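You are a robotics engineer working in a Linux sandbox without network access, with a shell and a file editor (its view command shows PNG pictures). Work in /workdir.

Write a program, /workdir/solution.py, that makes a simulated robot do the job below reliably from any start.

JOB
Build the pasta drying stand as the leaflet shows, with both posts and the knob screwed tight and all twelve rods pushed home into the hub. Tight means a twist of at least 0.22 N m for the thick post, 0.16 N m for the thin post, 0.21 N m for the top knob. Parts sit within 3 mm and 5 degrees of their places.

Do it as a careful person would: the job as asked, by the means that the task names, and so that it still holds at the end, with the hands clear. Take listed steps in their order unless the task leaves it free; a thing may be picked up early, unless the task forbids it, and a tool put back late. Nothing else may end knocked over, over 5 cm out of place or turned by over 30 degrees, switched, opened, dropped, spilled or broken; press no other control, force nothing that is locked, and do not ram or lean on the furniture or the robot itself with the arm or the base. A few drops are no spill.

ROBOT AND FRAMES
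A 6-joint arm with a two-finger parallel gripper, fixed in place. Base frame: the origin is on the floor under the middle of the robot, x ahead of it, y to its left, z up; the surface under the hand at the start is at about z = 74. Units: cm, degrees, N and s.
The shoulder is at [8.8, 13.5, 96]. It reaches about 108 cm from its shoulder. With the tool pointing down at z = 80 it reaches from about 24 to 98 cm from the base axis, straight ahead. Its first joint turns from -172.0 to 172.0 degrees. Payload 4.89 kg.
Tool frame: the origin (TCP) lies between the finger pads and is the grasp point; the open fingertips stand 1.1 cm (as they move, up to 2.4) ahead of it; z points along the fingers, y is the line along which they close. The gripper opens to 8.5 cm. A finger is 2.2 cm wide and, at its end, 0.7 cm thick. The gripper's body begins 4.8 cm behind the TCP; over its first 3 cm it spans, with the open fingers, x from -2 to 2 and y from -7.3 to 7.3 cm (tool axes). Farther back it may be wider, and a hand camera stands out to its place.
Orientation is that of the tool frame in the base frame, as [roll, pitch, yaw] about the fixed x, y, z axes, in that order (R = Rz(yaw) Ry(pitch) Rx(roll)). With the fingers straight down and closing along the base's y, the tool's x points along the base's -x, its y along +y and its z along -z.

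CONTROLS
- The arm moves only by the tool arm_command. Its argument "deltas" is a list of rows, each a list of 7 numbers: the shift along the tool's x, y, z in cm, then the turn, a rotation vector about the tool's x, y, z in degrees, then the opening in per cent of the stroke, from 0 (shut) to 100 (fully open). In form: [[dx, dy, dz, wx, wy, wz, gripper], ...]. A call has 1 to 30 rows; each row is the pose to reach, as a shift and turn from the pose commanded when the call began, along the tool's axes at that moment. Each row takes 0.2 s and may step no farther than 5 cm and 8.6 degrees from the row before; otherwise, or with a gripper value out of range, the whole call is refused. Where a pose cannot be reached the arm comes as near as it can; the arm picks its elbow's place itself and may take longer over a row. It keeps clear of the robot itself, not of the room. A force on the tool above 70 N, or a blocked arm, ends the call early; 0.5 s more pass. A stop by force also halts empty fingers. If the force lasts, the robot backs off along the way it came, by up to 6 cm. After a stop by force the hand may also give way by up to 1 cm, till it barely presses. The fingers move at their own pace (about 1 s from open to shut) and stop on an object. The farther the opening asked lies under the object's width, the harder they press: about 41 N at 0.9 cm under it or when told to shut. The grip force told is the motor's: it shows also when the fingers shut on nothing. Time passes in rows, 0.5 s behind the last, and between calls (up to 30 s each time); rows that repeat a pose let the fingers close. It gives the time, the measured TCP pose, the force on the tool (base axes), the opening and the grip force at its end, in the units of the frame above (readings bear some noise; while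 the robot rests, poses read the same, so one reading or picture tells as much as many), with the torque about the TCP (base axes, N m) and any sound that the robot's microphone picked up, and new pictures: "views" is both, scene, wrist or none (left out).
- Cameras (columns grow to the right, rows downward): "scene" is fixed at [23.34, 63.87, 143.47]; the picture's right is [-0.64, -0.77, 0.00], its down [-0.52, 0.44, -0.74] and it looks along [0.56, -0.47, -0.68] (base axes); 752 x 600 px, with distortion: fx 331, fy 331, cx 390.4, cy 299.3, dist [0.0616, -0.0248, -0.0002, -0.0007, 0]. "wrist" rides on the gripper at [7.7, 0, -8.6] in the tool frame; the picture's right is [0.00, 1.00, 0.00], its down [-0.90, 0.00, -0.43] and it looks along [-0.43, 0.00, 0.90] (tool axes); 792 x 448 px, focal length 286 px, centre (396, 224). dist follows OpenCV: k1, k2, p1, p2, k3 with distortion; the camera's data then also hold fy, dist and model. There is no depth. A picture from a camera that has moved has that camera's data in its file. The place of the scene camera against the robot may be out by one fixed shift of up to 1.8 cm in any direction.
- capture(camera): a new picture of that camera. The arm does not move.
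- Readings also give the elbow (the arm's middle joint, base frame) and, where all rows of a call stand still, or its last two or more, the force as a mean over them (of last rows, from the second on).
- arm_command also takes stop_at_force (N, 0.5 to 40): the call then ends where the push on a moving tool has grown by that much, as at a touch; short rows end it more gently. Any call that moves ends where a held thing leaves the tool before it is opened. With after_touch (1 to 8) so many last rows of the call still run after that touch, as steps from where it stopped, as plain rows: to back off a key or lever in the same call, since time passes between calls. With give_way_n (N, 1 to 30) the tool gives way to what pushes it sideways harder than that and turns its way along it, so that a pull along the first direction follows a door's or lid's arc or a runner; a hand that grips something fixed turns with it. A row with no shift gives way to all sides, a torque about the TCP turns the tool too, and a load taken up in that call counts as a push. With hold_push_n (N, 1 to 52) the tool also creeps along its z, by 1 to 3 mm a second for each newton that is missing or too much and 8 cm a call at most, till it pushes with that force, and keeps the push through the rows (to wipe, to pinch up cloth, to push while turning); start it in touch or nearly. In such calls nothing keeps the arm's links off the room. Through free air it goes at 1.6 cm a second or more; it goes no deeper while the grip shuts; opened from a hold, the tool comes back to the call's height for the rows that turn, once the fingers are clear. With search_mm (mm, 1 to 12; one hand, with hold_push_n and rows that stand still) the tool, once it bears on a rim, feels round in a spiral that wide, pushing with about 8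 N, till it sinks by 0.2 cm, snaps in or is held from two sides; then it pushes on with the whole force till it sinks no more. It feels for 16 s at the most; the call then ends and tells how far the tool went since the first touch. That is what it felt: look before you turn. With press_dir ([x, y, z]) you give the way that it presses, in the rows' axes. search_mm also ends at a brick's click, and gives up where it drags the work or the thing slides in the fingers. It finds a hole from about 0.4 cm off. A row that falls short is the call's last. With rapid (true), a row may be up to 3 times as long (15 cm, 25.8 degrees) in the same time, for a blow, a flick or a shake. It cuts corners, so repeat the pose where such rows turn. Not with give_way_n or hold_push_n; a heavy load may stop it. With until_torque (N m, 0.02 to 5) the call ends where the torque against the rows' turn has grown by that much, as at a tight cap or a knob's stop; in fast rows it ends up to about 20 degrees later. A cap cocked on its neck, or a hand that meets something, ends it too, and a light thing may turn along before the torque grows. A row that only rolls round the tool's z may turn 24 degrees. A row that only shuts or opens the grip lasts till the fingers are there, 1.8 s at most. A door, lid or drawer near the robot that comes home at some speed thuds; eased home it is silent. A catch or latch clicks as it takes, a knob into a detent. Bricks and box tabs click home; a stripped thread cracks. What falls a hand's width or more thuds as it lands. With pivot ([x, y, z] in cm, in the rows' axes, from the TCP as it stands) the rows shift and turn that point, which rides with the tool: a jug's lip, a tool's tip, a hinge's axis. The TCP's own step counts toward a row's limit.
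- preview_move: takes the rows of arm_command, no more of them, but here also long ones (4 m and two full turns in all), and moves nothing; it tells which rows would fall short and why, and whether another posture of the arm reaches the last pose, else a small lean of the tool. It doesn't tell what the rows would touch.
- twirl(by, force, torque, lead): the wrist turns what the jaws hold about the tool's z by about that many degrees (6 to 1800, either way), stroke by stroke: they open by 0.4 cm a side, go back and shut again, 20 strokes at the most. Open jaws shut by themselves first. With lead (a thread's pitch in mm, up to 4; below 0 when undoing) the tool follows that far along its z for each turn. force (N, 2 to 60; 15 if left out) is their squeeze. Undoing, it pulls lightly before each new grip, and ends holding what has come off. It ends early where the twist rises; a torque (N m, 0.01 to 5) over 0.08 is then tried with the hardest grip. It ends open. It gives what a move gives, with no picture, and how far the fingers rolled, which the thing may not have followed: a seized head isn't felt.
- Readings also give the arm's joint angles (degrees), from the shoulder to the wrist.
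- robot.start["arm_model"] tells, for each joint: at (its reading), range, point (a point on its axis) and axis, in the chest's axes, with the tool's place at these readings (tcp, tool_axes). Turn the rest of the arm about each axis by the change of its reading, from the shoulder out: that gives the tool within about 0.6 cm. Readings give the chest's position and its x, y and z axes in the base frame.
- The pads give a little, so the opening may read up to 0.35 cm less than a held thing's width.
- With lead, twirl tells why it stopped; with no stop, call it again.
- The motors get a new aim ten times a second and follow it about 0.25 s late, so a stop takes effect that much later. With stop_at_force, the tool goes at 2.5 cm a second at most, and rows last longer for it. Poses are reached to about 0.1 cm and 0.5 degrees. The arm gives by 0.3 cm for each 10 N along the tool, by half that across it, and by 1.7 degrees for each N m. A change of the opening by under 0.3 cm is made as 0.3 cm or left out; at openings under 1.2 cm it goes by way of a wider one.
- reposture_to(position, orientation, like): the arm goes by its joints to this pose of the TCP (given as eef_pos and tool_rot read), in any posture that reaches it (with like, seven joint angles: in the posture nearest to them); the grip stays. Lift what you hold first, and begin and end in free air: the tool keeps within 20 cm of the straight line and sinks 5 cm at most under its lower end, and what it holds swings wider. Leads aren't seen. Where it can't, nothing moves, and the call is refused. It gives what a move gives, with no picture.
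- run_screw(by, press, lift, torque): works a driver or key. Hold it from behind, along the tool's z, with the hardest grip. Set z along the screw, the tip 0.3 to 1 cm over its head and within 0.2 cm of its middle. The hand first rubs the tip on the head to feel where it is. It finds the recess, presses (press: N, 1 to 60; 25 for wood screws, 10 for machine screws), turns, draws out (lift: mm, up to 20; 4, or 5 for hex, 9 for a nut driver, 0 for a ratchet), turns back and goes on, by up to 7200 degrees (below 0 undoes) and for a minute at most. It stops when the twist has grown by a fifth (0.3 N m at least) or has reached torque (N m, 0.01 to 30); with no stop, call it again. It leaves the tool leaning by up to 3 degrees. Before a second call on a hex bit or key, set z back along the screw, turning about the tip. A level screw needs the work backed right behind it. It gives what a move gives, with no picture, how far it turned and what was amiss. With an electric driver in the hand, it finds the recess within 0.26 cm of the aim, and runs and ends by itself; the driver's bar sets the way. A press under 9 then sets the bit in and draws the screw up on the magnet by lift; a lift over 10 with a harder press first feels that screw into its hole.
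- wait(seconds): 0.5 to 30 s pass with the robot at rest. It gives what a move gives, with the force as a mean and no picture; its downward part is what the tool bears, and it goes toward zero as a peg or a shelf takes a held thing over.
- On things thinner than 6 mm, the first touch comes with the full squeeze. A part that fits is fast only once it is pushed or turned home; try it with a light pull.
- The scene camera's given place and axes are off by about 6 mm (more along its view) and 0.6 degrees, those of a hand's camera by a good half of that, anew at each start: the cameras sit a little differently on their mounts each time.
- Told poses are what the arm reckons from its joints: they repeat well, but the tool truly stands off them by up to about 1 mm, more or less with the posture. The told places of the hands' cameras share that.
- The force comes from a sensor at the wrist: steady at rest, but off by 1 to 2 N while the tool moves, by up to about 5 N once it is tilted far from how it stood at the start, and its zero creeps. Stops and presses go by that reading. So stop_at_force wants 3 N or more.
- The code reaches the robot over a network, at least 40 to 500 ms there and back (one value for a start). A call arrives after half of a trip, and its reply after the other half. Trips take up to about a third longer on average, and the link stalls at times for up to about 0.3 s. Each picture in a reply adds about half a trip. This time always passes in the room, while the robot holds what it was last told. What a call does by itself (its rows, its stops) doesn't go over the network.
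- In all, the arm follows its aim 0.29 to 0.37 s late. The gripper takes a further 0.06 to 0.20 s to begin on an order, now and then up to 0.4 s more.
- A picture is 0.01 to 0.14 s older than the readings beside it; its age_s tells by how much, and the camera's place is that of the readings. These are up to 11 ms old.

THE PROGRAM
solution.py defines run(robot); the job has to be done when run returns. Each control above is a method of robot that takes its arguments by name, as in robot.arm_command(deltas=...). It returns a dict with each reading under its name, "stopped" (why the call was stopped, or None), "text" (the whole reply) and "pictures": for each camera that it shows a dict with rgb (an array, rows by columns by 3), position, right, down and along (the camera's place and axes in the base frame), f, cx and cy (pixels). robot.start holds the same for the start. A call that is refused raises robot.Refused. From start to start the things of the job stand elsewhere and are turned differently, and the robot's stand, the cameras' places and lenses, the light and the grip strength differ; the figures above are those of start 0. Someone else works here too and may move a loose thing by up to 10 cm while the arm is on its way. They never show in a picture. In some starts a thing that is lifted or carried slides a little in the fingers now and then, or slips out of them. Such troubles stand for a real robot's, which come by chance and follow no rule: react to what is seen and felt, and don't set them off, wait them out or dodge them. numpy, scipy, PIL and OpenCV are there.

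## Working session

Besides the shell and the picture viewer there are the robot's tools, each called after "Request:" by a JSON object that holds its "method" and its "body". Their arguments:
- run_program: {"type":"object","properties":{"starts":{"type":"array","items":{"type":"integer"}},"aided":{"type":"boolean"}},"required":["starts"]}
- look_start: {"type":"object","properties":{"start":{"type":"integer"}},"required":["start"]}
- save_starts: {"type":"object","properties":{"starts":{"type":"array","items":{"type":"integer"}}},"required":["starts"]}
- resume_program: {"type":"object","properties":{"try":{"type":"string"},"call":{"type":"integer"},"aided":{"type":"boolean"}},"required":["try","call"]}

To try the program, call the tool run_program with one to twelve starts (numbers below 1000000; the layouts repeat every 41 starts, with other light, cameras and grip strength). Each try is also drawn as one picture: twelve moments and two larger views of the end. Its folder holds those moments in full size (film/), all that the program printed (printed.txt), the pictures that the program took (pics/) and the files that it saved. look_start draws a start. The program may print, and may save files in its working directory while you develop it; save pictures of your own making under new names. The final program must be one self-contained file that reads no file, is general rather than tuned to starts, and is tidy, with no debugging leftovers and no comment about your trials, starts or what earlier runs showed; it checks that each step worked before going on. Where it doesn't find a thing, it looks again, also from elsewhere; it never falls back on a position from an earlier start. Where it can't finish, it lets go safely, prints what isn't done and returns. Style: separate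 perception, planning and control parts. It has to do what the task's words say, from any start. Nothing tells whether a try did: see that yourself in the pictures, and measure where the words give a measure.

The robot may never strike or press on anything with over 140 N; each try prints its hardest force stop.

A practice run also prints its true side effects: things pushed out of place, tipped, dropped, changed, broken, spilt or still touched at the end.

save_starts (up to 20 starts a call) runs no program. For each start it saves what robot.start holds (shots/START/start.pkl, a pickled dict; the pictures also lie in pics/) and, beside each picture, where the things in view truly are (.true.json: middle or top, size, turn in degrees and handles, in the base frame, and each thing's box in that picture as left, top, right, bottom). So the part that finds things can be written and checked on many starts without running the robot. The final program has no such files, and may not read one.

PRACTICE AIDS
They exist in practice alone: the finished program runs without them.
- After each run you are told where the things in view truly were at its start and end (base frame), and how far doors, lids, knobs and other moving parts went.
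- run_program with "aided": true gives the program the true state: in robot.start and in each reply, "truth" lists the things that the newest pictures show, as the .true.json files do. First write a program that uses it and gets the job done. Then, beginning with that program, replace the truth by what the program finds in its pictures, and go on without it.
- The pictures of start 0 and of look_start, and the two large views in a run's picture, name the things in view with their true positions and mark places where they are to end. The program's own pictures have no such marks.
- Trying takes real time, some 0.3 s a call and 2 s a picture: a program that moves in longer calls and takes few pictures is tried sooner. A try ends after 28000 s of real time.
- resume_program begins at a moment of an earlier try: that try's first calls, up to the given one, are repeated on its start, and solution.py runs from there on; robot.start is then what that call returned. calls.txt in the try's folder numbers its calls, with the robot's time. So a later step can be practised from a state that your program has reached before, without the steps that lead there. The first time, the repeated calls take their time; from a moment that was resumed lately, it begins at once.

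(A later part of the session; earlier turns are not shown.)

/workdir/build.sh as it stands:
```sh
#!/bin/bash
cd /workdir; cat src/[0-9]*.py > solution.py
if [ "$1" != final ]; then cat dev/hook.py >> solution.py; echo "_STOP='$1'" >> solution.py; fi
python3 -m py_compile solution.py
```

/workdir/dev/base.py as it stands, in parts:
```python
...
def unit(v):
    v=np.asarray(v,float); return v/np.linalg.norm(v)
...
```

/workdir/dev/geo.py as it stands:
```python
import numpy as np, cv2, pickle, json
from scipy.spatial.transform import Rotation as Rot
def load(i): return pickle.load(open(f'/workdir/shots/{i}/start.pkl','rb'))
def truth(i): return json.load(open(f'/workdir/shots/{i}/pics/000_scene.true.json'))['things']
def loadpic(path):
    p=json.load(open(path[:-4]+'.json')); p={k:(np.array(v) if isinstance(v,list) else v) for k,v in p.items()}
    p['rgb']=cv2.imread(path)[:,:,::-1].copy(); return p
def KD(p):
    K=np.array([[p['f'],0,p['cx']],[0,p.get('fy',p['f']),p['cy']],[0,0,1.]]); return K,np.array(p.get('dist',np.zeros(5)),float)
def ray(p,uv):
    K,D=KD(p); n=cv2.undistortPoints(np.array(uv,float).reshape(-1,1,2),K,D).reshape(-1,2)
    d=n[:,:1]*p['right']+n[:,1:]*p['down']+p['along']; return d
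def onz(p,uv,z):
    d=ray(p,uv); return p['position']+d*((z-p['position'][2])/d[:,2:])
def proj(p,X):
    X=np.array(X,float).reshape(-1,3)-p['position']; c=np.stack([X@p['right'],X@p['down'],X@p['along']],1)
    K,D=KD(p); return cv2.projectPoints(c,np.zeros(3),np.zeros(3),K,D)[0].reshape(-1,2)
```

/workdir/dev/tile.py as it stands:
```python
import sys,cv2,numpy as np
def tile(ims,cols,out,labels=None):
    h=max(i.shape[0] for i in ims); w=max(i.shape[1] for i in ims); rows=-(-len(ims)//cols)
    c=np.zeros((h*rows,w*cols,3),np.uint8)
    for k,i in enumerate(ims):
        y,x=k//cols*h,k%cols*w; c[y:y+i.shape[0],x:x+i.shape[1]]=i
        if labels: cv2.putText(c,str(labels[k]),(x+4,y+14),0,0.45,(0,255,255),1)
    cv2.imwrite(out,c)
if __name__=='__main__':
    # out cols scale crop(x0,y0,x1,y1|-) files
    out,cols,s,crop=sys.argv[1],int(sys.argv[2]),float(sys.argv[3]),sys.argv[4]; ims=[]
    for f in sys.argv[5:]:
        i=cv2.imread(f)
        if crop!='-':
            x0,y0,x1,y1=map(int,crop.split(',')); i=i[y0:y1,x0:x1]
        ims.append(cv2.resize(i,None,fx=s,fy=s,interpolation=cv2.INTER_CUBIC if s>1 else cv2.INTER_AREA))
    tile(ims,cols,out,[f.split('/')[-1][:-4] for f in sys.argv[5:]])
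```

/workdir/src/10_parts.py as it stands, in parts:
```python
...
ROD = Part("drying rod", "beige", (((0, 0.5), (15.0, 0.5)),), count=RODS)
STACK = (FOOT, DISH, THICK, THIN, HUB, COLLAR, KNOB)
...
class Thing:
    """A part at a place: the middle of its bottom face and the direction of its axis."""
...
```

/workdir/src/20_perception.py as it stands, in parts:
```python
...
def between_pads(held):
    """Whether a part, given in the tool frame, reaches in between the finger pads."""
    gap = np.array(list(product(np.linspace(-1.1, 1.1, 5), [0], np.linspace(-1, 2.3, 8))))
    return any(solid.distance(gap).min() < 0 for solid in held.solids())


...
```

```bash
cd /workdir; sed -n 400,770p src/50_job.py
```

```text
            return 0.0
        seems = refit_held(view, load.seemed)
        if seems is None:
            raise Mishap(f"the {last.part.name} cannot be made out in the hand")
        load.now = Thing(seems.part, load.taken.base + seems.base - load.seemed.base,
                         unit(load.taken.axis + seems.axis - load.seemed.axis))
        return load.now.apart(last)

    def bringing(self, target):
        """The tool pose, turned as little as may be, that has the held part at a target."""
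        held, turns = self.load.now, self.arm.aim.R
        R = swing(turns @ held.axis, target.axis) @ turns
        return Pose(target.base - R @ held.base, R)

    def placing(self, target, lead):
        """The best tool pose that has the held part at a target; or None."""
        load = self.load
        plan = plan_placing(load.grasp, load.now, target, lead, self.scene.solids(target))
        return plan and plan[1]

    def hover(self, target, lead):
        """Brings the held part to a step before a target. Gives the tool pose at the target."""
        self.check_grip()
        pose = self.placing(target, lead)
        if pose is None:
            raise Mishap(f"the {target.part.name} cannot reach its place as it is held")
        self.go(pose.shifted(lead))
        return pose

    def present(self):
        """Brings the held part just before its place in the stand and gives the picture from there."""
        part, located = self.load.now.part, False
        for _ in range(ATTEMPTS):
            self.hover(self.target(part), lead_of(self.target(part)))
            view = self.arm.look()
            if self.check_load(view) > 0.6:
                continue
            if located or self.stand_in_place(self.past_load(view)):
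                return view
            self.locate_stand()
            located = True
        raise Mishap(f"the {part.name} keeps sliding in the fingers")

    def release(self, back=LET_GO):
        arm = self.arm
        arm.grip(self.load.grasp.opening)
        self.load = None
        arm.travel([backed_off(arm.aim, back)], 2)

    def set_down(self, place):
        """Lowers the held part at a place till it touches, and leaves it there."""
        pose = self.hover(place, LIFT)
        self.arm.feel([(pose.shifted(Z * 1.0), 0.4), (pose.shifted(-Z * 0.5), 0.15)], 4)
        self.check_grip()
        self.scene.loose.append(place)
        self.release(STANDOFF)

    def put_back(self):
        """Sets the held part down: a rod, if it can, where it was taken from; any other at a roomy place."""
        thing = self.load.grasp.thing
        roomy = laid_at(thing, self.scene.roomy_spots(thing))
        for place in [thing, *roomy] if thing.part is ROD else [*roomy, thing]:
            if self.placing(place, LIFT):
                return self.set_down(place)
        raise Stuck(f"the {thing.part.name} cannot be set down")

    def shift(self, thing, limit=np.inf):
        """Moves a thing to a roomy place, if that is easy enough. Tells whether it did."""
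        scene, part = self.scene, thing.part
        place = plan_shift(thing, self.target(part), scene.roomy_spots(thing), scene.solids(thing),
                           scene.solids_for(thing), limit)
        if place:
            self.pick(thing, place)
            self.set_down(place)
        return bool(place)

    def make_handy(self, part):
        """Moves a part, or those that are in its way, if it would be hard to mount from where it lies."""
        scene, target = self.scene, self.scene.mounted(part)
        for _ in range(ATTEMPTS):
            thing = (scene.all(part) or [self.seek(part)])[0]
            direct = plan_transfer(thing, target, lead_of(target), scene.solids_for(thing))
            if direct and direct.cost > (36 if thing.lying else 15) and part is not DISH:
                self.shift(thing, direct.cost - 5)
            if direct or self.shift(thing):
                return
            if not any(map(self.shift, scene.neighbours(thing))):
                break
        raise Stuck(f"the {part.name} is out of reach")

    # ---- the stack ----------------------------------------------------------

    def mount(self, part):
        """Sets a part on the stand, screws it tight if it has a thread, and checks how it sits."""
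        scene = self.scene
        if part not in scene.built:
            self.put_on(part)
        if part.twist and part not in scene.tight:
            self.screw(part)
        seen = self.inspect(scene.mounted(part))
        if seen is None:
            scene.take_off(part)
            raise Mishap(f"the {part.name} is not on the stand")
        if seen.base[2] > level(part) + 0.35:
            scene.tight.discard(part)
            raise Mishap(f"the {part.name} sits too high")

    def put_on(self, part):
        """Takes a part and lowers it over the stud on top of the stand."""
        arm, scene = self.arm, self.scene
        self.make_handy(part)
        self.pick(scene.all(part)[0])
        self.present()
        seated, stud = self.bringing(scene.mounted(part)), stud_end(part) - level(part)
        leeway = 0.75 if part is COLLAR else 0.35     # leaning fingers reach past the thin collar and land first

        def height():
            self.check_grip()
            return arm.pose.p[2] - seated.p[2]

        arm.travel([seated.shifted(Z * (stud + HOVER - 0.5))], 1)
        arm.feel([(seated.shifted(Z * (stud - 0.5)), 0.2)], 4)
        for bound in (height() > stud - 0.4, True, True, True):
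            if bound:
                arm.search(-Z, 6)
            if height() > stud - 0.4:
                break
            down = Pose(flat(arm.aim.p) + Z * (seated.p[2] + part.thread), seated.R)
            legs = [(down.shifted(Z * 0.5), 0.4)] * int(height() > part.thread + 0.7)
            arm.feel(legs + [(down.shifted(-Z * 0.7), 0.15)], 4)
            if height() < part.thread + leeway:
                scene.built.append(part)
                self.release()
                return
        arm.travel([arm.aim.shifted(Z * (stud + HOVER - height()))], 1)
        raise Mishap(f"the {part.name} did not go over the stud")

    def screw(self, part):
        """Runs a threaded part down stroke by stroke and tightens it."""
        arm, scene, width = self.arm, self.scene, 2 * part.radius
        place = scene.mounted(part).at(part.length + {THICK: 0.2, THIN: 2.1, KNOB: -0.6}[part])
        lowest, pinch = place[2] - 0.6, 0.35
        start = Pose(place, rolled(place, -Z, np.array(-160.0)))
        before = way_out(start, width + 1.4, scene.solids())
        if before is None:
            raise Stuck(f"the {part.name} cannot be reached from above")
        self.go(before, width + 1.4)
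        arm.feel([(start, 0.5)], 5)
        for _ in range(14):
            unloaded = arm.force
            arm.grip(width - pinch)
            if arm.squeeze < 12:
                pinch += 0.3
                arm.grip(width - pinch)
            if arm.squeeze < 12 or abs(arm.width - width) > 0.5:
                scene.take_off(part)
                raise Mishap(f"the {part.name} is not on its stud")
            arm.give_way(unloaded)
            place = arm.aim.p
            resists = arm.spin(160 - arm.roll, 0.6 * part.twist)
            if not resists:
                arm.give_way(unloaded)
                place = flat(arm.aim.p) + Z * max(arm.aim.p[2], lowest)
            arm.grip(width + 1.0)
            if resists:
                arm.roll_to(-70, place)
                twist = self.tighten(part)
                if twist > 1.1 * part.twist:
                    print(f"The {part.name} is tight at {twist:.2f} N m.")
                    scene.tight.add(part)
                    self.draw_back()
                    return
            arm.roll_to(-160, place)
        raise Stuck(f"the {part.name} does not get tight")

    def tighten(self, part):
        """Turns on with a harder and harder grip, whose slip limits the twist. Gives the twist reached."""
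        arm, width = self.arm, 2 * part.radius
        unloaded, zero = arm.force, arm.twist
        for squeeze in (0.6, 0.85, 1.3, 1.3):
            arm.grip(width - squeeze)
            twists = []
            for _ in range(4):
                arm.give_way(unloaded)
                twists.append(arm.wrench(6) - zero)
            twist = np.mean(sorted(twists)[-2:])
            if not 0.3 < twist / part.twist < 1.35:
                break
        arm.grip(width + 1.4)
        return twist

    # ---- the rods -----------------------------------------------------------

    def fill(self, count):
        """Sets rods in till so many are home."""
        while len(self.scene.filled) < count:
            self.pick(self.choose_rod())
            self.insert_rod()

    def choose_rod(self):
        """Gives a stray rod, else the one nearest the stand, and chooses a hole next in the row for it.

        Holes at the limit of reach come first, and those whose rods would hang over loose ones last.
        """
        scene = self.scene
        rods = sorted(scene.all(ROD) or [self.seek(ROD)], key=lambda rod: (rod.cradled, norm(rod.centre - scene.foot)))
        holes = {(hole + side) % RODS for hole in scene.filled for side in (1, -1)} - scene.filled or range(RODS)

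        def rank(hole):
            end = flat(scene.rod_in(hole).at(ROD.length))
            crowding = sum(np.exp(-norm(end - flat(rod.centre)) / 5) for rod in rods)
            return crowding - 0.1 * max(norm(end - BASE_AXIS) - 95, 0)

        for last_resort, rod in product((False, True), rods):
            for self.hole in sorted(holes, key=rank):
                if self.plan(rod):
                    return rod
            if (last_resort or not scene.in_rest(rod)) and self.shift(rod):
                return scene.loose[-1]
        raise Stuck("no rod can be brought to the next hole")

    def line_up(self):
        """Brings the held rod before its hole. Gives the tool pose at which it will be home."""
        for _ in range(3):
            view, target = self.present(), self.target(ROD)
            left = np.cross(Z, target.axis)
            aside = hole_offset(view, target.at(HOLE_DEPTH), target.axis)
            if aside is None:
                return self.bringing(target)
            if abs(aside) < 0.4:
                tip = fit_held(view, self.load.now, IN_PINCH).base - self.load.now.base
                return self.bringing(target).shifted(left * (aside - left @ view.tool.R @ tip))
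            self.scene.phase += np.degrees(aside / HUB.radius)
        raise Mishap("the hole is not where it should be")

    def insert_rod(self):
        arm, home, out = self.arm, self.line_up(), self.target(ROD).axis
        for sideways, up in ROD_NUDGES:
            line = home.shifted(np.cross(Z, out) * sideways + Z * up)
            arm.travel([line.shifted(out * (HOLE_DEPTH + 0.3))], 1)
            unloaded = arm.force
            arm.ease(-out, 1.4, 0.05, 6)
            if self.push_home(home, out, unloaded):
                self.scene.filled.add(self.hole)
                self.release()
                return
            back = arm.aim.R @ self.load.now.axis * (HOLE_DEPTH + 0.6 - (arm.pose.p - home.p) @ out)
            arm.feel([(arm.aim.shifted(back), 0.15)], 10)
        arm.travel([home.shifted(out * (HOLE_DEPTH + HOVER))], 1)
        raise Mishap("the rod did not go into its hole")

    def push_home(self, home, out, unloaded):
        """Pushes on a held rod whose end is in its hole. Tells whether it bears on the bottom."""
        arm = self.arm

        def short():
            self.check_grip()
            return (arm.pose.p - home.p) @ out

        for _ in range(3):
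            if not -1.2 < short() < HOLE_DEPTH - 0.5:
                break
            arm.ease(-out, max(short(), 0) + 0.4, 0.06, 4)
            if short() < 0.5 and arm.bear(-out, unloaded, 3) and short() < 0.35:
                return True
        return False

    def check_rods(self):
        """Looks at the rods from above, pushes home any that stands out and replaces any that has gone."""
        scene = self.scene
        for _ in range(4):
            self.fill(RODS)
            views, proud = self.look_closely(scene.mounted(HUB).centre, 30, 3), {}
            for hole in range(RODS):
                place = scene.rod_in(hole)
                rod, support = fit_mounted(views, place, solids_of(scene.stand()[:len(STACK)]))
                if support < 0.45:
                    scene.filled.remove(hole)
                elif (rod.at(ROD.length) - place.at(ROD.length)) @ place.axis > 0.18:
                    proud[hole] = rod
            if len(scene.filled) == RODS and not proud:
                return
            for self.hole, rod in proud.items():
                self.press_in(rod)
        raise Stuck("a rod does not stay home")

    def press_in(self, rod):
        """Grips a rod that stands out of its hole and pushes it home."""
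        scene, place = self.scene, self.target(ROD)
        scene.filled.remove(self.hole)
        scene.loose.append(rod)
        try:
            self.take(rod)
            self.push_home(self.bringing(place), place.axis, self.arm.force)
        finally:
            scene.loose = [thing for thing in scene.loose if thing.apart(rod) > 3]
            scene.filled.add(self.hole)
            self.let_go()

    # ---- the whole ----------------------------------------------------------

    def persist(self, step, *arguments):
        """Runs a step, and again after a mishap."""
        for attempt in range(ATTEMPTS):
            try:
                if attempt:
                    self.recover()
                return step(*arguments)
            except Mishap as mishap:
                print(f"Trying again: {mishap}.")
        raise Stuck("a step failed again and again")

    def let_go(self):
        """Opens the fingers, unless they are open, and draws them back."""
        arm, load, self.load = self.arm, self.load, None
        if load or arm.opening < arm.width - 0.1:
            arm.grip(max(arm.width + 1.4, load.grasp.opening if load else 0))
        self.draw_back()

    def recover(self):
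        """Frees the hand: puts back what it holds, or finds the part that it has lost."""
        scene, load, where = self.scene, self.load, self.arm.pose.p
        if load and self.holds():
            self.put_back()
            return
        self.let_go()
        if load:
            part = load.now.part
            if norm(flat(where - self.target(part).centre)) > 14 or not self.inspect(self.target(part)):
                self.seek(part, where)
            elif part is ROD:
                scene.filled.add(self.hole)
            else:
                scene.built.append(part)

    def build(self):
        self.survey()
        self.persist(self.mount, DISH)
        for part in STACK[2:]:
            self.persist(self.make_handy, part)
        for part in STACK[2:]:
            self.persist(self.mount, part)
        self.persist(self.measure_holes)
        for count in range(1, RODS + 1):
            self.persist(self.fill, count)
        self.persist(self.check_rods)

    def withdraw(self):
        """Lets go of whatever is held, on the table if it can, and clears the work."""
        arm = self.arm
        try:
            if self.load and self.holds():
                self.put_back()
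            self.let_go()
            self.go(overview(azimuth(arm.aim.p - BASE_AXIS), 48), STROKE)
        except (Mishap, Stuck) as trouble:
            print(f"The hand could not be cleared: {trouble}.")


def run(robot):
    builder = Builder(robot)
    try:
        builder.build()
    except Exception as trouble:     # whatever ends the work, the hand has to let go safely
        print(f"Not finished ({trouble}). Left to do: {', '.join(builder.scene.missing()) or 'the last check'}.")
    builder.withdraw()
```

```bash
cd /workdir; cat dev/hook.py; cat dev/rim.py; cat dev/lib.py; grep -h -m3 "  load" runs/050*/log.txt | head; grep -h -m3 ">> take" runs/050*/log.txt | head -5
```

```text
# ---- development instrumentation
import pickle, time, traceback
def _f(v): return np.array2string(np.asarray(v,float),precision=2,suppress_small=True,separator=',').replace(' ','')
_LOG=open('log.txt','w'); _N=[0]; _T={}
def _log(*a): print(*a,file=_LOG,flush=True)
_send=Arm.send
def _s(self,rows,**o):
    r=_send(self,rows,**o); l=self.reply; _N[0]+=1
    extra=[x for x in l['text'].split('\n') if not x.startswith('stopped') and x.split(':')[0] not in('clock','eef_pos','tool_rot','force','torque','grip_width','grasp_force','joint angles','elbow','chest position','chest axes',"joints allow a turn about the tool's z of",'mean force','stopped','truth') and x]
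    who=[f.name for f in traceback.extract_stack()[-6:-1] if f.name not in('follow','w','_s','persist')]
    _log(' c%d t%.0f'%(_N[0],l['clock']),'/'.join(who[-2:]),len(rows),_f(l['eef_pos']),'e',_f(self.pose.p-self.aim.p),'er',_f(turn_vector((self.aim.inverse()@self.pose).R).round(1)),'q7 %.0f'%l['joint angles'][6],'F',_f(l['force']),'Tz',l['torque'][2],'w',l['grip_width'],l['grasp_force'],(l['stopped'] or '')[:48],str(extra)[:260] if extra else '')
    return r
Arm.send=_s
_look=Arm.look; _V=[]
def _l(self):
    v=_look(self); _V.append((self.reply['clock'],v.told.p,v.told.R,v.tool.p,v.tool.R,self.width)); pickle.dump(_V,open('views.pkl','wb')); _log(' look',len(_V)-1); return v
Arm.look=_l
_fit=fit
def fit(views,thing,slack,solids=(),frame=None,reach=0.8):
    t,s=_fit(views,thing,slack,solids,frame,reach); who=traceback.extract_stack()[-2].name
    if who not in('<listcomp>','<genexpr>','find_parts'): _log('  fit',who,thing.part.name,_f(t.centre),'d',_f(t.centre-thing.centre),'ang %.1f sup %.2f'%(angle(t.axis,thing.axis),s))
    return t,s
def _wrap(name):
    f=getattr(Builder,name)
    def w(self,*a,**k):
        _log('>>',name,*[getattr(x,'name',None) or getattr(getattr(x,'part',None),'name','') for x in a]); t0=time.process_time()
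        try: r=f(self,*a,**k)
        except (Mishap,Stuck) as e: _log('!!',name,e); raise
        if name=='survey':
            s=self.scene; _log('cal',_f(self.camera.error),'foot',_f(s.foot),'cpu %.0f'%(time.process_time()-t0)); [_log('   ',t.part.name,_f(t.centre),_f(t.axis)) for t in s.loose if t.part is not ROD]; _log('    rods',len(s.all(ROD)))
            pickle.dump(dict(foot=s.foot,table=(s.table.p,s.table.R),fixed=[(x.pose.p,x.pose.R,x.half,x.round) for x in s.fixed],loose=[(t.part.name,t.base,t.axis) for t in s.loose],error=self.camera.error,tint=self.camera.tint),open('scene.pkl','wb'))
            if _STOP=='survey': raise Stuck('dev stop %d'%len(s.loose))
        if name=='check_load': _log('  load',_f(self.load.now.base),_f(self.load.now.axis),'agr %.2f %.2f'%(self.load.agreement,held_agreement(a[0],self.load.taken)),'slid %.2f'%self.load.now.apart(self.load.taken))
        if name=='measure_holes': _log('  phase %.2f'%self.scene.phase,_f(self.scene.foot))
        return r
    setattr(Builder,name,w)
for _n in ('survey','seek','take','shift','press_in','put_on','screw','tighten','measure_holes','insert_rod','recover','check_load','inspect','locate_stand','check_rods','put_back','withdraw'): _wrap(_n)
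_fm=fit_mounted
def fit_mounted(views,place,solids):
    t,s=_fm(views,place,solids)
    if place.part is ROD: _log('  rodend az %.0f ex %.2f yaw %.1f droop %.1f sup %.2f'%(azimuth(place.axis),(t.at(15)-place.at(15))@place.axis,wrap(azimuth(t.axis)-azimuth(place.axis)),np.degrees(t.axis[2]),s))
    else: _log('  seat',place.part.name,_f(t.base-place.base),'sup %.2f'%s)
    return t,s
_ph=Builder.push_home
def push_home(self,home,out,u):
    r=_ph(self,home,out,u); d=self.arm.pose.p-home.p; _log('  push az %.0f bank %.0f front %.0f'%(azimuth(out),np.degrees(np.arcsin(home.R[2,1])),home.R[:,0]@out),r,_f([d@out,d@np.cross(Z,out),d[2]])); return r
Builder.push_home=push_home
_fl=fit_loose
def fit_loose(view,guess,solids):
    t,s=_fl(view,guess,solids); _log('  loose',traceback.extract_stack()[-2].name,guess.part.name,_f(t.centre),'d',_f(t.centre-guess.centre),'ang %.1f sup %.2f agr %.2f'%(angle(t.axis,guess.axis),s,agreement(view,t,solids))); return t,s
_ho=hole_offset
def hole_offset(*a):
    r=_ho(*a); _log('  hole',r if r is None else '%.2f'%r); return r
_run=run
def run(robot):
    try: _run(robot)
    except Exception: _log(traceback.format_exc()); print(traceback.format_exc()[-600:])
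    pickle.dump(_V,open('views.pkl','wb')); _log('cpu',time.process_time())


# ---- practice only: stand the collar on its rim first
_mount=Builder.mount; _did=[]
def mount(self,part):
    if part is COLLAR and not _did:
        _did.append(1); t=self.scene.all(part)[0]; rng=np.random.default_rng(int(time.time())%1000)
        places=[Thing.about(COLLAR,s+Z*1.4,heading(np.array(a))) for s in self.scene.roomy_spots(t) for a in np.arange(0,360,30.)]
        for i in rng.permutation(len(places)):
            if self.plan(t,places[i]):
                self.pick(t,places[i]); self.set_down(places[i]); print('stood on rim',_f(places[i].centre),_f(places[i].axis)); break
    if part is KNOB: raise Stuck('practice ends')
    return _mount(self,part)
Builder.mount=mount
import glob,json,pickle,sys,time,os
sys.path.insert(0,'/workdir/dev')
for _f in sorted(glob.glob('/workdir/src/[0-9]*.py')): exec(compile(open(_f).read(),_f,'exec'))
from geo import loadpic
from tile import tile
np.set_printoptions(precision=2,suppress=True,linewidth=160)
_a=unit(np.array([-0.4323,0,0.9018])); CAMT=Pose(np.array([7.7,0,-8.6]),np.stack([Y,np.cross(_a,Y),_a],1))
def mkview(f,cam,w=8.5):
    p=loadpic(f); told=Pose(p['position'],np.column_stack([p[k] for k in('right','down','along')]))
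    v=View(p,told@CAMT.inverse(),w,cam); v.rgb=p['rgb']; return v
def draw(v,things,solids=(),box_=None,s=1,reach=0.15):
    im=cv2.resize(v.rgb[...,::-1],None,fx=s,fy=s,interpolation=cv2.INTER_CUBIC)
    for t in things:
        e=find_edges(v,t,reach,solids); near=(abs(e.offsets)<np.maximum(1.2,0.09*norm(e.slopes,axis=1)))&(e.weights>0.25)
        for u,k in zip(v.project(e.points),near):
            x,y=((u+.5)*s).astype(int); im[y:y+1+(s>1),x:x+1+(s>1)]=(0,255,0) if k else (255,0,255)
    if box_ is not None:
        x0,y0,x1,y1=[int(c*s) for c in box_]; im=im[max(y0,0):y1,max(x0,0):x1]
    return im
def crop(v,t,half=100,s=2,things=None,solids=()):
    c=np.clip(v.project(t.centre),half,v.size-half); return draw(v,things or [t],solids,(*(c-half),*(c+half)),s)
  load [-0.18,-6.54,4.7] [0.,-0.2,-0.98] agr 0.93 0.96 slid 0.00
  load [4.61,0.1,5.83] [-0.71,0.,-0.71] agr 1.00 0.98 slid 0.00
  load [-0.01,-0.02,10.18] [-0.,0.,-1.] agr 0.67 0.64 slid 0.00
  load [-0.07,-6.63,4.54] [-0.,-0.19,-0.98] agr 0.99 0.95 slid 0.00
  load [4.49,-0.02,5.86] [-0.71,-0.,-0.71] agr 0.97 0.92 slid 0.00
  load [-0.03,-0.11,10.14] [0.,0.,-1.] agr 0.91 0.88 slid 0.00
  load [0.1,-6.59,4.59] [-0.,-0.19,-0.98] agr 0.96 0.89 slid 0.00
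  load [4.55,0.07,5.85] [-0.71,-0.,-0.71] agr 1.00 0.84 slid 0.00
  load [0.01,0.02,10.12] [-0.,-0.01,-1.] agr 0.79 0.89 slid 0.00
  load [0.31,-6.54,4.56] [0.,-0.19,-0.98] agr 0.93 0.95 slid 0.00
>> take flour dish 
>> take thick post thick post
>> take thick post 
>> take flour dish 
>> take flour dish 
```

```bash
cd /workdir; cat > dev/pads.py <<'EOF'
exec(open('/workdir/dev/lib.py').read())
import re
parts={p.name:p for p in (*STACK,ROD)}
n=0;bad=[];slid=0
for f in sorted(glob.glob('/workdir/runs/0[3-5]*/log.txt')):
    part=None
    for l in open(f):
        if l.startswith('>> take'):
            part=parts.get(' '.join(l.split()[2:4]))
        elif l.startswith('  load') and part:
            m=re.match(r'  load (\S+) (\S+) agr (\S+) (\S+) slid (\S+)',l)
            b,a=(np.array(eval(m.group(i)),float) for i in (1,2)); s=float(m.group(5))
            t=Thing(part,b,unit(a)); n+=1; slid+=s>0
            if not between_pads(t): bad.append((f.split('/')[3],part.name,m.group(1),m.group(2),s))
print(n,slid,len(bad))
for b in bad[:40]: print(b)
EOF
python3 dev/pads.py
```

```text
1564 69 4
('043_start23', 'brass collar', '[0.01,0.05,3.4]', '[0.01,0.03,-1.]', 0.8)
('043_start23', 'brass collar', '[0.01,0.05,3.4]', '[0.01,0.03,-1.]', 0.8)
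('052_start30', 'brass collar', '[-1.07,-0.12,4.4]', '[-0.61,0.01,-0.79]', 2.68)
('052_start30', 'brass collar', '[-1.07,-0.12,4.4]', '[-0.61,0.01,-0.79]', 2.68)
```

```bash
cd /workdir; grep -n -A22 ">> take brass" runs/043_start23/log.txt | cut -c1-220 | head -70; cat runs/043_start23/printed.txt
```

```text
681:>> take brass collar 
682- c238 t781 go/travel 13 [99.16,-2.94,84.98] e [-0.04,-0.07,-0.19] er [0.1,-0.,-0.2] q7 20 F [-0.4,0.5,0.8] Tz -0.03 w 4.52 0.0  
683- look 82
684-  fit fit_loose brass collar [102.17,-4.74,74.5] d [-0.09,-0.1,-0.] ang 0.0 sup 0.71
685-  loose resight brass collar [102.17,-4.74,74.5] d [-0.09,-0.1,-0.] ang 0.0 sup 0.71 agr 0.70
686- c239 t783 take/travel 2 [99.63,-3.34,83.15] e [-0.07,-0.02,-0.14] er [0.1,-0.,-0.2] q7 20 F [-0.9,0.8,0.9] Tz -0.03 w 4.52 0.1  
687- c240 t788 take/feel 16 [101.73,-4.64,76.64] e [-0.04,-0.13,-0.07] er [0.1,-0.,-0.2] q7 20 F [-0.3,1.1,0.9] Tz -0.04 w 4.52 0.0  
688- look 83
689-  fit fit_loose brass collar [102.19,-4.79,74.49] d [0.02,-0.04,-0.01] ang 0.0 sup 0.79
690-  loose take brass collar [102.19,-4.79,74.49] d [0.02,-0.04,-0.01] ang 0.0 sup 0.79 agr 0.81
691- c241 t790 take/grip 2 [101.74,-4.54,76.67] e [-0.03,-0.03,-0.04] er [0.2,-0.,0.2] q7 20 F [-0.3,0.9,0.8] Tz -0.05 w 2.6 28.0  
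692- look 84
693-  fit take brass collar [102.23,-4.62,74.49] d [0.04,0.17,-0.] ang 0.0 sup 0.85
694-  fit fit_held brass collar [102.44,-4.78,74.31] d [0.21,-0.16,-0.18] ang 0.9 sup 0.98
695- c242 t793 pick/travel 3 [101.77,-4.54,79.63] e [-0.,-0.03,-0.08] er [0.2,-0.,0.2] q7 20 F [-0.2,0.6,-0.5] Tz -0.03 w 2.6 27.8  
696- c243 t796 present/hover 11 [74.28,-16.84,100.56] e [-0.02,-0.05,-0.02] er [-0.1,-0.,0.2] q7 19 F [-0.1,0.8,0.] Tz -0.03 w 2.6 28.3  
697- c244 t798 hover/grip 2 [74.29,-16.87,100.59] e [-0.01,-0.08,0.01] er [-0.2,-0.,0.1] q7 19 F [0.,0.6,0.2] Tz -0.02 w 3.8 0.0  ['heard: thud']
698- c245 t800 present/hover 5 [74.29,-16.87,100.59] e [-0.01,-0.08,0.01] er [-0.2,-0.,0.1] q7 19 F [0.,0.8,0.3] Tz -0.04 w 3.8 0.1  
699- c246 t802 hover/grip 2 [74.29,-16.87,100.59] e [-0.01,-0.08,0.01] er [-0.2,-0.,0.1] q7 19 F [0.,0.6,0.3] Tz -0.03 w 0.0 20.7  
700-## drop brass collar [9.97,4.45,24.38] [0.01,0.,1.]
701-!! put_on practice drop of the brass collar
702->> recover
703- c247 t804 let_go/grip 2 [74.29,-16.87,100.59] e [-0.01,-0.08,0.01] er [-0.2,-0.,0.1] q7 19 F [0.,0.7,0.2] Tz -0.03 w 4.44 0.0  
--
766:>> take brass collar 
767- c255 t835 go/travel 17 [81.34,-20.75,85.54] e [-0.04,-0.03,-0.07] er [-0.1,0.2,0.] q7 -34 F [0.7,0.7,-0.1] Tz 0.05 w 4.52 0.0  
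768- look 90
769-  fit fit_loose brass collar [78.81,-19.57,74.72] d [0.01,-0.01,-0.] ang 6.7 sup 0.86
770-  loose resight brass collar [78.81,-19.57,74.72] d [0.01,-0.01,-0.] ang 6.7 sup 0.86 agr 0.84
771- c256 t837 take/travel 2 [80.98,-19.47,83.73] e [-0.02,0.01,0.02] er [-0.2,0.1,-0.1] q7 -34 F [0.5,-0.3,-0.1] Tz -0.01 w 4.52 0.2  
772- c257 t842 take/feel 17 [79.55,-19.57,76.85] e [-0.03,-0.07,-0.] er [-0.2,0.1,0.] q7 -34 F [0.9,0.2,0.1] Tz 0.01 w 4.52 0.0  
773- look 91
774-  fit fit_loose brass collar [78.84,-19.56,74.72] d [0.03,0.01,-0.] ang 1.6 sup 0.77
775-  loose take brass collar [78.84,-19.56,74.72] d [0.03,0.01,-0.] ang 1.6 sup 0.77 agr 0.79
776- c258 t844 take/grip 2 [79.57,-19.52,76.88] e [-0.01,-0.02,0.03] er [0.1,0.2,0.] q7 -34 F [1.1,-0.1,0.2] Tz -0.01 w 2.76 28.0  
777- look 92
778-  fit take brass collar [78.79,-19.46,74.72] d [-0.05,0.11,-0.] ang 0.1 sup 0.73
779-  fit fit_held brass collar [78.76,-19.47,74.93] d [-0.04,-0.01,0.21] ang 1.6 sup 0.89
780- c259 t847 pick/travel 3 [79.53,-19.49,79.85] e [-0.05,0.01,-0.] er [0.2,0.2,0.] q7 -34 F [0.8,0.2,-1.2] Tz -0.02 w 2.76 28.3  
781- c260 t852 go/travel 20 [64.21,-21.75,104.17] e [-0.05,-0.07,-0.06] er [-0.1,0.1,0.1] q7 -37 F [-0.4,0.4,-0.2] Tz -0.02 w 2.76 27.6  
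782- look 93
783->> check_load 
784-  fit fit_held brass collar [64.55,-21.55,102.13] d [-0.01,-0.,0.04] ang 0.5 sup 0.77
785-  fit fit_held brass collar [65.04,-21.6,101.59] d [-0.71,-0.08,0.49] ang 0.5 sup 0.94
786-  load [0.01,0.05,3.4] [0.01,0.03,-1.] agr 0.74 0.55 slid 0.80
787- c261 t855 go/travel 4 [64.72,-21.63,104.9] e [-0.07,0.01,0.01] er [0.1,-0.2,0.1] q7 -33 F [0.3,0.,-0.7] Tz -0.01 w 2.76 28.2  
788- look 94
Trying again: practice drop of the flour dish.
Trying again: practice drop of the thick post.
The thick post is tight at 0.30 N m.
Trying again: practice drop of the thin post.
The thin post is tight at 0.30 N m.
Trying again: practice drop of the rod hub.
Trying again: a move was stopped: stopped in row 3: the held thing left the tool; the commanded pose is now the measured one.
Trying again: practice drop of the brass collar.
Trying again: practice drop of the top knob.
The top knob is tight at 0.33 N m.
Trying again: practice drop of the drying rod.
Trying again: practice drop of the drying rod.
Trying again: practice drop of the drying rod.
Trying again: practice drop of the drying rod.
Trying again: practice drop of the drying rod.
Trying again: practice drop of the drying rod.
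Not finished (the drying rod was not found). Left to do: 1 rods not home.
```

```bash
cd /workdir; sed -n 786,830p runs/043_start23/log.txt | cut -c1-220; ls runs/043_start23/pics | sed -n '88,98p'
```

```text
  load [0.01,0.05,3.4] [0.01,0.03,-1.] agr 0.74 0.55 slid 0.80
 c261 t855 go/travel 4 [64.72,-21.63,104.9] e [-0.07,0.01,0.01] er [0.1,-0.2,0.1] q7 -33 F [0.3,0.,-0.7] Tz -0.01 w 2.76 28.2  
 look 94
>> check_load 
  load [0.01,0.05,3.4] [0.01,0.03,-1.] agr 0.74 0.69 slid 0.80
  fit stand_in_place flour dish [64.72,-21.42,77.4] d [-0.03,0.06,-0.] ang 0.0 sup 0.95
 c262 t857 put_on/travel 2 [64.84,-21.65,104.39] e [0.05,-0.01,-0.] er [0.1,-0.3,0.1] q7 -33 F [-0.1,0.1,-0.1] Tz 0.01 w 2.76 28.0  
 c263 t860 put_on/feel 6 [64.82,-21.63,103.15] e [0.03,0.01,-0.04] er [0.,0.2,0.1] q7 -33 F [0.2,0.2,-0.7] Tz 0.01 w 2.76 27.6  
 c264 t862 put_on/feel 13 [64.85,-21.62,102.39] e [0.,0.,0.] er [0.,0.,0.] q7 -33 F [1.2,0.3,-1.2] Tz -0.02 w 2.6 27.3 stopped in row 4: the force on the tool changed  
 c265 t866 put_on/search 3 [64.89,-21.6,100.72] e [0.,0.,0.] er [0.,0.,0.] q7 -33 F [0.6,0.2,0.5] Tz -0.02 w 2.6 28.0 stopped in row 3: it sank and bears again, or is ['the tool went since the first touch: [0.05, 0.01, -
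 c266 t868 put_on/feel 3 [64.87,-21.57,100.69] e [0.,0.,0.] er [0.,0.,0.] q7 -33 F [0.1,0.3,-0.6] Tz -0.02 w 2.6 28.2 stopped in row 3: the force on the tool changed  
 c267 t869 release/grip 2 [64.87,-21.58,100.72] e [0.,-0.01,0.03] er [0.,0.,0.] q7 -33 F [0.4,0.4,-0.1] Tz -0.02 w 4.44 0.0  
 c268 t871 release/travel 4 [64.92,-21.73,104.74] e [0.,-0.04,0.05] er [0.,0.,0.] q7 -33 F [0.1,0.3,-0.3] Tz -0.02 w 4.44 0.0  
>> inspect brass collar
 c269 t874 go/travel 6 [61.98,-20.52,108.47] e [-0.02,-0.04,0.05] er [-0.2,-0.1,-0.3] q7 -15 F [-0.5,0.7,0.6] Tz -0.04 w 4.44 0.1  
 c270 t876 go/grip 2 [61.98,-20.52,108.46] e [-0.02,-0.02,0.02] er [-0.2,0.,-0.3] q7 -15 F [-0.3,0.8,0.3] Tz -0.05 w 8.48 0.0  
 look 95
 c271 t879 go/travel 7 [62.,-22.55,108.39] e [-0.,-0.07,-0.03] er [-0.1,-0.1,0.] q7 -62 F [-1.2,0.9,0.9] Tz -0.1 w 8.48 0.0  
 look 96
  fit fit_mounted brass collar [64.72,-21.43,98.12] d [-0.03,0.05,-0.08] ang 0.0 sup 0.74
  fit fit_mounted brass collar [64.66,-21.43,99.] d [-0.09,0.06,0.] ang 0.0 sup 0.51
  fit fit_mounted brass collar [64.63,-21.43,99.05] d [-0.12,0.06,-0.75] ang 0.0 sup 0.51
  seat brass collar [-0.03,0.05,-0.08] sup 0.74
>> put_on top knob
>> take top knob 
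 c272 t883 go/travel 11 [82.93,-34.64,86.16] e [-0.01,-0.01,-0.02] er [-0.1,0.2,-0.3] q7 -4 F [0.2,-0.1,0.1] Tz -0.02 w 5.0 0.1  
 look 97
  fit fit_loose top knob [82.94,-34.66,75.7] d [-0.,-0.02,0.] ang 0.0 sup 1.00
  loose resight top knob [82.94,-34.66,75.7] d [-0.,-0.02,0.] ang 0.0 sup 1.00 agr 1.00
 c273 t886 take/travel 2 [82.95,-34.64,84.21] e [0.01,0.02,0.03] er [-0.1,0.2,0.2] q7 -3 F [0.4,0.4,0.4] Tz 0.0 w 5.0 0.0  
 c274 t890 take/feel 18 [82.93,-34.62,77.19] e [-0.01,0.04,0.01] er [-0.1,0.2,0.2] q7 -3 F [0.3,0.3,0.3] Tz 0.02 w 5.0 0.0  
 look 98
  fit fit_loose top knob [82.91,-34.64,75.71] d [-0.03,0.01,0.01] ang 0.0 sup 0.96
  loose take top knob [82.91,-34.64,75.71] d [-0.03,0.01,0.01] ang 0.0 sup 0.96 agr 0.96
 c275 t894 take/grip 2 [82.93,-34.64,77.22] e [-0.01,0.02,0.04] er [-0.1,0.1,0.2] q7 -3 F [0.,0.1,0.6] Tz -0.01 w 3.28 27.7  
 look 99
  fit take top knob [82.94,-34.59,75.72] d [0.03,0.05,0.01] ang 0.0 sup 0.84
  fit fit_held top knob [82.93,-34.58,75.75] d [-0.01,0.01,0.03] ang 0.6 sup 0.86
 c276 t896 pick/travel 3 [82.9,-34.65,80.17] e [-0.04,0.01,-0.01] er [-0.1,0.1,0.2] q7 -3 F [0.2,0.3,-0.5] Tz 0.0 w 3.28 27.7  
 c277 t899 present/hover 9 [70.75,-25.83,101.8] e [-0.05,0.08,-0.06] er [-0.,0.,0.1] q7 -3 F [0.3,0.3,0.] Tz -0.02 w 3.28 27.5  
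 c278 t901 hover/grip 2 [70.78,-25.84,101.8] e [-0.02,0.07,-0.06] er [-0.,0.,0.1] q7 -3 F [0.6,0.2,0.2] Tz -0.01 w 4.52 0.1  ['heard: thud']
 c279 t903 present/hover 5 [70.78,-25.84,101.8] e [-0.02,0.07,-0.06] er [-0.,0.,0.1] q7 -3 F [0.5,0.2,0.1] Tz -0.01 w 4.52 0.2  
 c280 t905 hover/grip 2 [70.78,-25.84,101.8] e [-0.02,0.07,-0.06] er [-0.,0.,0.1] q7 -3 F [0.4,0.1,0.] Tz -0.01 w 0.0 23.2  
## drop top knob [6.02,-4.29,26.3] [0.,-0.,1.]
!! put_on practice drop of the top knobls: cannot access 'runs/043_start23/pics': No such file or directory
```

```bash
cd /workdir; ./build.sh all && cat dev/rim.py >> solution.py && python3 -m py_compile solution.py && echo ok
```

```text
ok
```

Request:
{"method": "run_program", "body": {"starts": [30,26,28]}}

```text
start 30: the program ran to its end; ended at 538 s after 238 calls; force stops 0; side effects: none; picture: runs/053_start30/film.png
truly, at the start (base frame, cm): marble foot middle [69.5, -19.1, 76.2], turned 45.0 degrees; flour dish middle [110.2, -12.7, 75.2], turned 50.0 degrees; rod hub middle [68.4, -65.4, 75.8], turned 122.0 degrees; brass collar middle [101.6, -27.6, 74.5], turned -155.0 degrees; drying rod middle [97.0, 11.4, 76.1], turned -48.0 degrees; drying rod middle [94.6, 9.2, 76.1], turned -48.0 degrees; drying rod middle [92.2, 7.1, 76.1], turned -48.0 degrees; drying rod middle [89.9, 4.9, 76.1], turned -48.0 degrees; drying rod middle [87.5, 2.8, 76.1], turned -48.0 degrees; drying rod middle [85.1, 0.6, 76.1], turned -48.0 degrees; drying rod middle [46.6, -34.8, 76.1], turned -6.0 degrees; drying rod middle [46.3, -38.0, 76.1], turned -6.0 degrees; drying rod middle [45.9, -41.2, 76.1], turned -6.0 degrees; drying rod middle [45.6, -44.4, 76.1], turned -6.0 degrees; drying rod middle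 [45.3, -47.6, 76.1], turned -6.0 degrees; drying rod middle [45.0, -50.8, 76.1], turned -6.0 degrees
truly, at the end (base frame, cm): marble foot middle [69.4, -19.1, 76.2], turned 45.0 degrees; flour dish middle [69.3, -19.1, 77.4], turned 34.0 degrees; rod hub middle [69.5, -19.0, 95.9], turned 137.0 degrees; brass collar middle [69.5, -19.1, 98.2], turned -154.0 degrees; drying rod middle [97.0, 11.4, 76.1], turned -48.0 degrees; drying rod middle [94.6, 9.2, 76.1], turned -48.0 degrees; drying rod middle [92.2, 7.1, 76.1], turned -48.0 degrees; drying rod middle [89.9, 4.9, 76.1], turned -48.0 degrees; drying rod middle [87.5, 2.8, 76.1], turned -48.0 degrees; drying rod middle [85.1, 0.6, 76.1], turned -48.0 degrees; drying rod middle [46.6, -34.8, 76.1], turned -6.0 degrees; drying rod middle [46.3, -38.0, 76.1], turned -6.0 degrees; drying rod middle [45.9, -41.2, 76.1], turned -6.0 degrees; drying rod middle [45.6, -44.4, 76.1], turned -6.0 degrees; drying rod middle [45.3, -47.6, 76.1], turned -6.0 degrees; drying rod middle [45.0, -50.8, 76.1], turned -6.0 degrees
The thick post is tight at 0.34 N m.
The thin post is tight at 0.29 N m.
Trying again: the brass collar cannot reach its place as it is held.
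Not finished (practice ends). Left to do: top knob not on, 12 rods not home.

start 26: the program ran to its end; ended at 597 s after 243 calls; force stops 0; side effects: none; picture: runs/053_start26/film.png
truly, at the start (base frame, cm): marble foot middle [69.0, -29.9, 76.2], turned -55.0 degrees; flour dish middle [99.9, -8.8, 75.2], turned -57.0 degrees; rod hub middle [71.2, -58.0, 75.8], turned 126.0 degrees; brass collar middle [61.4, -13.3, 74.5], turned -157.0 degrees; drying rod middle [89.1, 6.8, 76.1], turned -52.0 degrees; drying rod middle [86.6, 4.8, 76.1], turned -52.0 degrees; drying rod middle [84.0, 2.9, 76.1], turned -52.0 degrees; drying rod middle [81.5, 0.9, 76.1], turned -52.0 degrees; drying rod middle [79.0, -1.1, 76.1], turned -52.0 degrees; drying rod middle [76.5, -3.1, 76.1], turned -52.0 degrees; drying rod middle [45.1, -35.3, 76.1], turned -51.0 degrees; drying rod middle [42.6, -37.3, 76.1], turned -51.0 degrees; drying rod middle [40.1, -39.3, 76.1], turned -51.0 degrees; drying rod middle [37.6, -41.3, 76.1], turned -51.0 degrees; drying rod middle [35.1, -43.3, 76.1], turned -51.0 degrees; drying rod middle [32.6, -45.3, 76.1], turned -51.0 degrees
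truly, at the end (base frame, cm): marble foot middle [68.9, -29.8, 76.2], turned -56.0 degrees; flour dish middle [69.0, -29.8, 77.4], turned -83.0 degrees; rod hub middle [68.8, -29.8, 95.9], turned 141.0 degrees; brass collar middle [69.0, -29.8, 98.2], turned -162.0 degrees; drying rod middle [89.1, 6.8, 76.1], turned -52.0 degrees; drying rod middle [86.6, 4.8, 76.1], turned -52.0 degrees; drying rod middle [84.0, 2.9, 76.1], turned -52.0 degrees; drying rod middle [81.5, 0.9, 76.1], turned -52.0 degrees; drying rod middle [79.0, -1.1, 76.1], turned -52.0 degrees; drying rod middle [76.5, -3.1, 76.1], turned -52.0 degrees; drying rod middle [45.1, -35.3, 76.1], turned -51.0 degrees; drying rod middle [42.6, -37.3, 76.1], turned -51.0 degrees; drying rod middle [40.1, -39.3, 76.1], turned -51.0 degrees; drying rod middle [37.6, -41.3, 76.1], turned -51.0 degrees; drying rod middle [35.1, -43.3, 76.1], turned -51.0 degrees; drying rod middle [32.6, -45.3, 76.1], turned -51.0 degrees
The thick post is tight at 0.36 N m.
The thin post is tight at 0.23 N m.
Trying again: the brass collar cannot reach its place as it is held.
Trying again: a move was stopped: stopped in row 5: the held thing left the tool; the commanded pose is now the measured one.
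Not finished (practice ends). Left to do: top knob not on, 12 rods not home.

start 28: the program ran to its end; ended at 480 s after 220 calls; force stops 0; side effects: none; picture: runs/053_start28/film.png
truly, at the start (base frame, cm): marble foot middle [73.1, -40.2, 76.2], turned -75.0 degrees; flour dish middle [98.0, -16.3, 75.2], turned -128.0 degrees; rod hub middle [50.8, -68.7, 75.8], turned 43.0 degrees; brass collar middle [109.8, -9.2, 74.5], turned 67.0 degrees; drying rod middle [83.7, -2.6, 76.1], turned -47.0 degrees; drying rod middle [81.4, -4.8, 76.1], turned -47.0 degrees; drying rod middle [79.1, -7.0, 76.1], turned -47.0 degrees; drying rod middle [76.8, -9.2, 76.1], turned -47.0 degrees; drying rod middle [74.4, -11.4, 76.1], turned -47.0 degrees; drying rod middle [72.1, -13.6, 76.1], turned -47.0 degrees; drying rod middle [49.2, -47.2, 76.1], turned -67.0 degrees; drying rod middle [46.3, -48.5, 76.1], turned -67.0 degrees; drying rod middle [43.3, -49.7, 76.1], turned -67.0 degrees; drying rod middle [40.3, -50.9, 76.1], turned -67.0 degrees; drying rod middle [37.4, -52.2, 76.1], turned -67.0 degrees; drying rod middle [34.4, -53.4, 76.1], turned -67.0 degrees
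truly, at the end (base frame, cm): marble foot middle [73.0, -40.2, 76.2], turned -74.0 degrees; flour dish middle [73.0, -40.2, 77.4], turned -150.0 degrees; rod hub middle [73.1, -40.2, 95.9], turned 62.0 degrees; brass collar middle [73.1, -40.2, 98.2], turned 101.0 degrees; drying rod middle [83.7, -2.6, 76.1], turned -47.0 degrees; drying rod middle [81.4, -4.8, 76.1], turned -47.0 degrees; drying rod middle [79.1, -7.0, 76.1], turned -47.0 degrees; drying rod middle [76.8, -9.2, 76.1], turned -47.0 degrees; drying rod middle [74.4, -11.4, 76.1], turned -47.0 degrees; drying rod middle [72.1, -13.6, 76.1], turned -47.0 degrees; drying rod middle [49.2, -47.2, 76.1], turned -67.0 degrees; drying rod middle [46.3, -48.5, 76.1], turned -67.0 degrees; drying rod middle [43.3, -49.7, 76.1], turned -67.0 degrees; drying rod middle [40.3, -50.9, 76.1], turned -67.0 degrees; drying rod middle [37.4, -52.2, 76.1], turned -67.0 degrees; drying rod middle [34.4, -53.4, 76.1], turned -67.0 degrees
The thick post is tight at 0.36 N m.
The thin post is tight at 0.23 N m.
stood on rim [51.96,-70.78,75.4] [-0.87,0.5,0.]
Not finished (practice ends). Left to do: top knob not on, 12 rods not home.
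```

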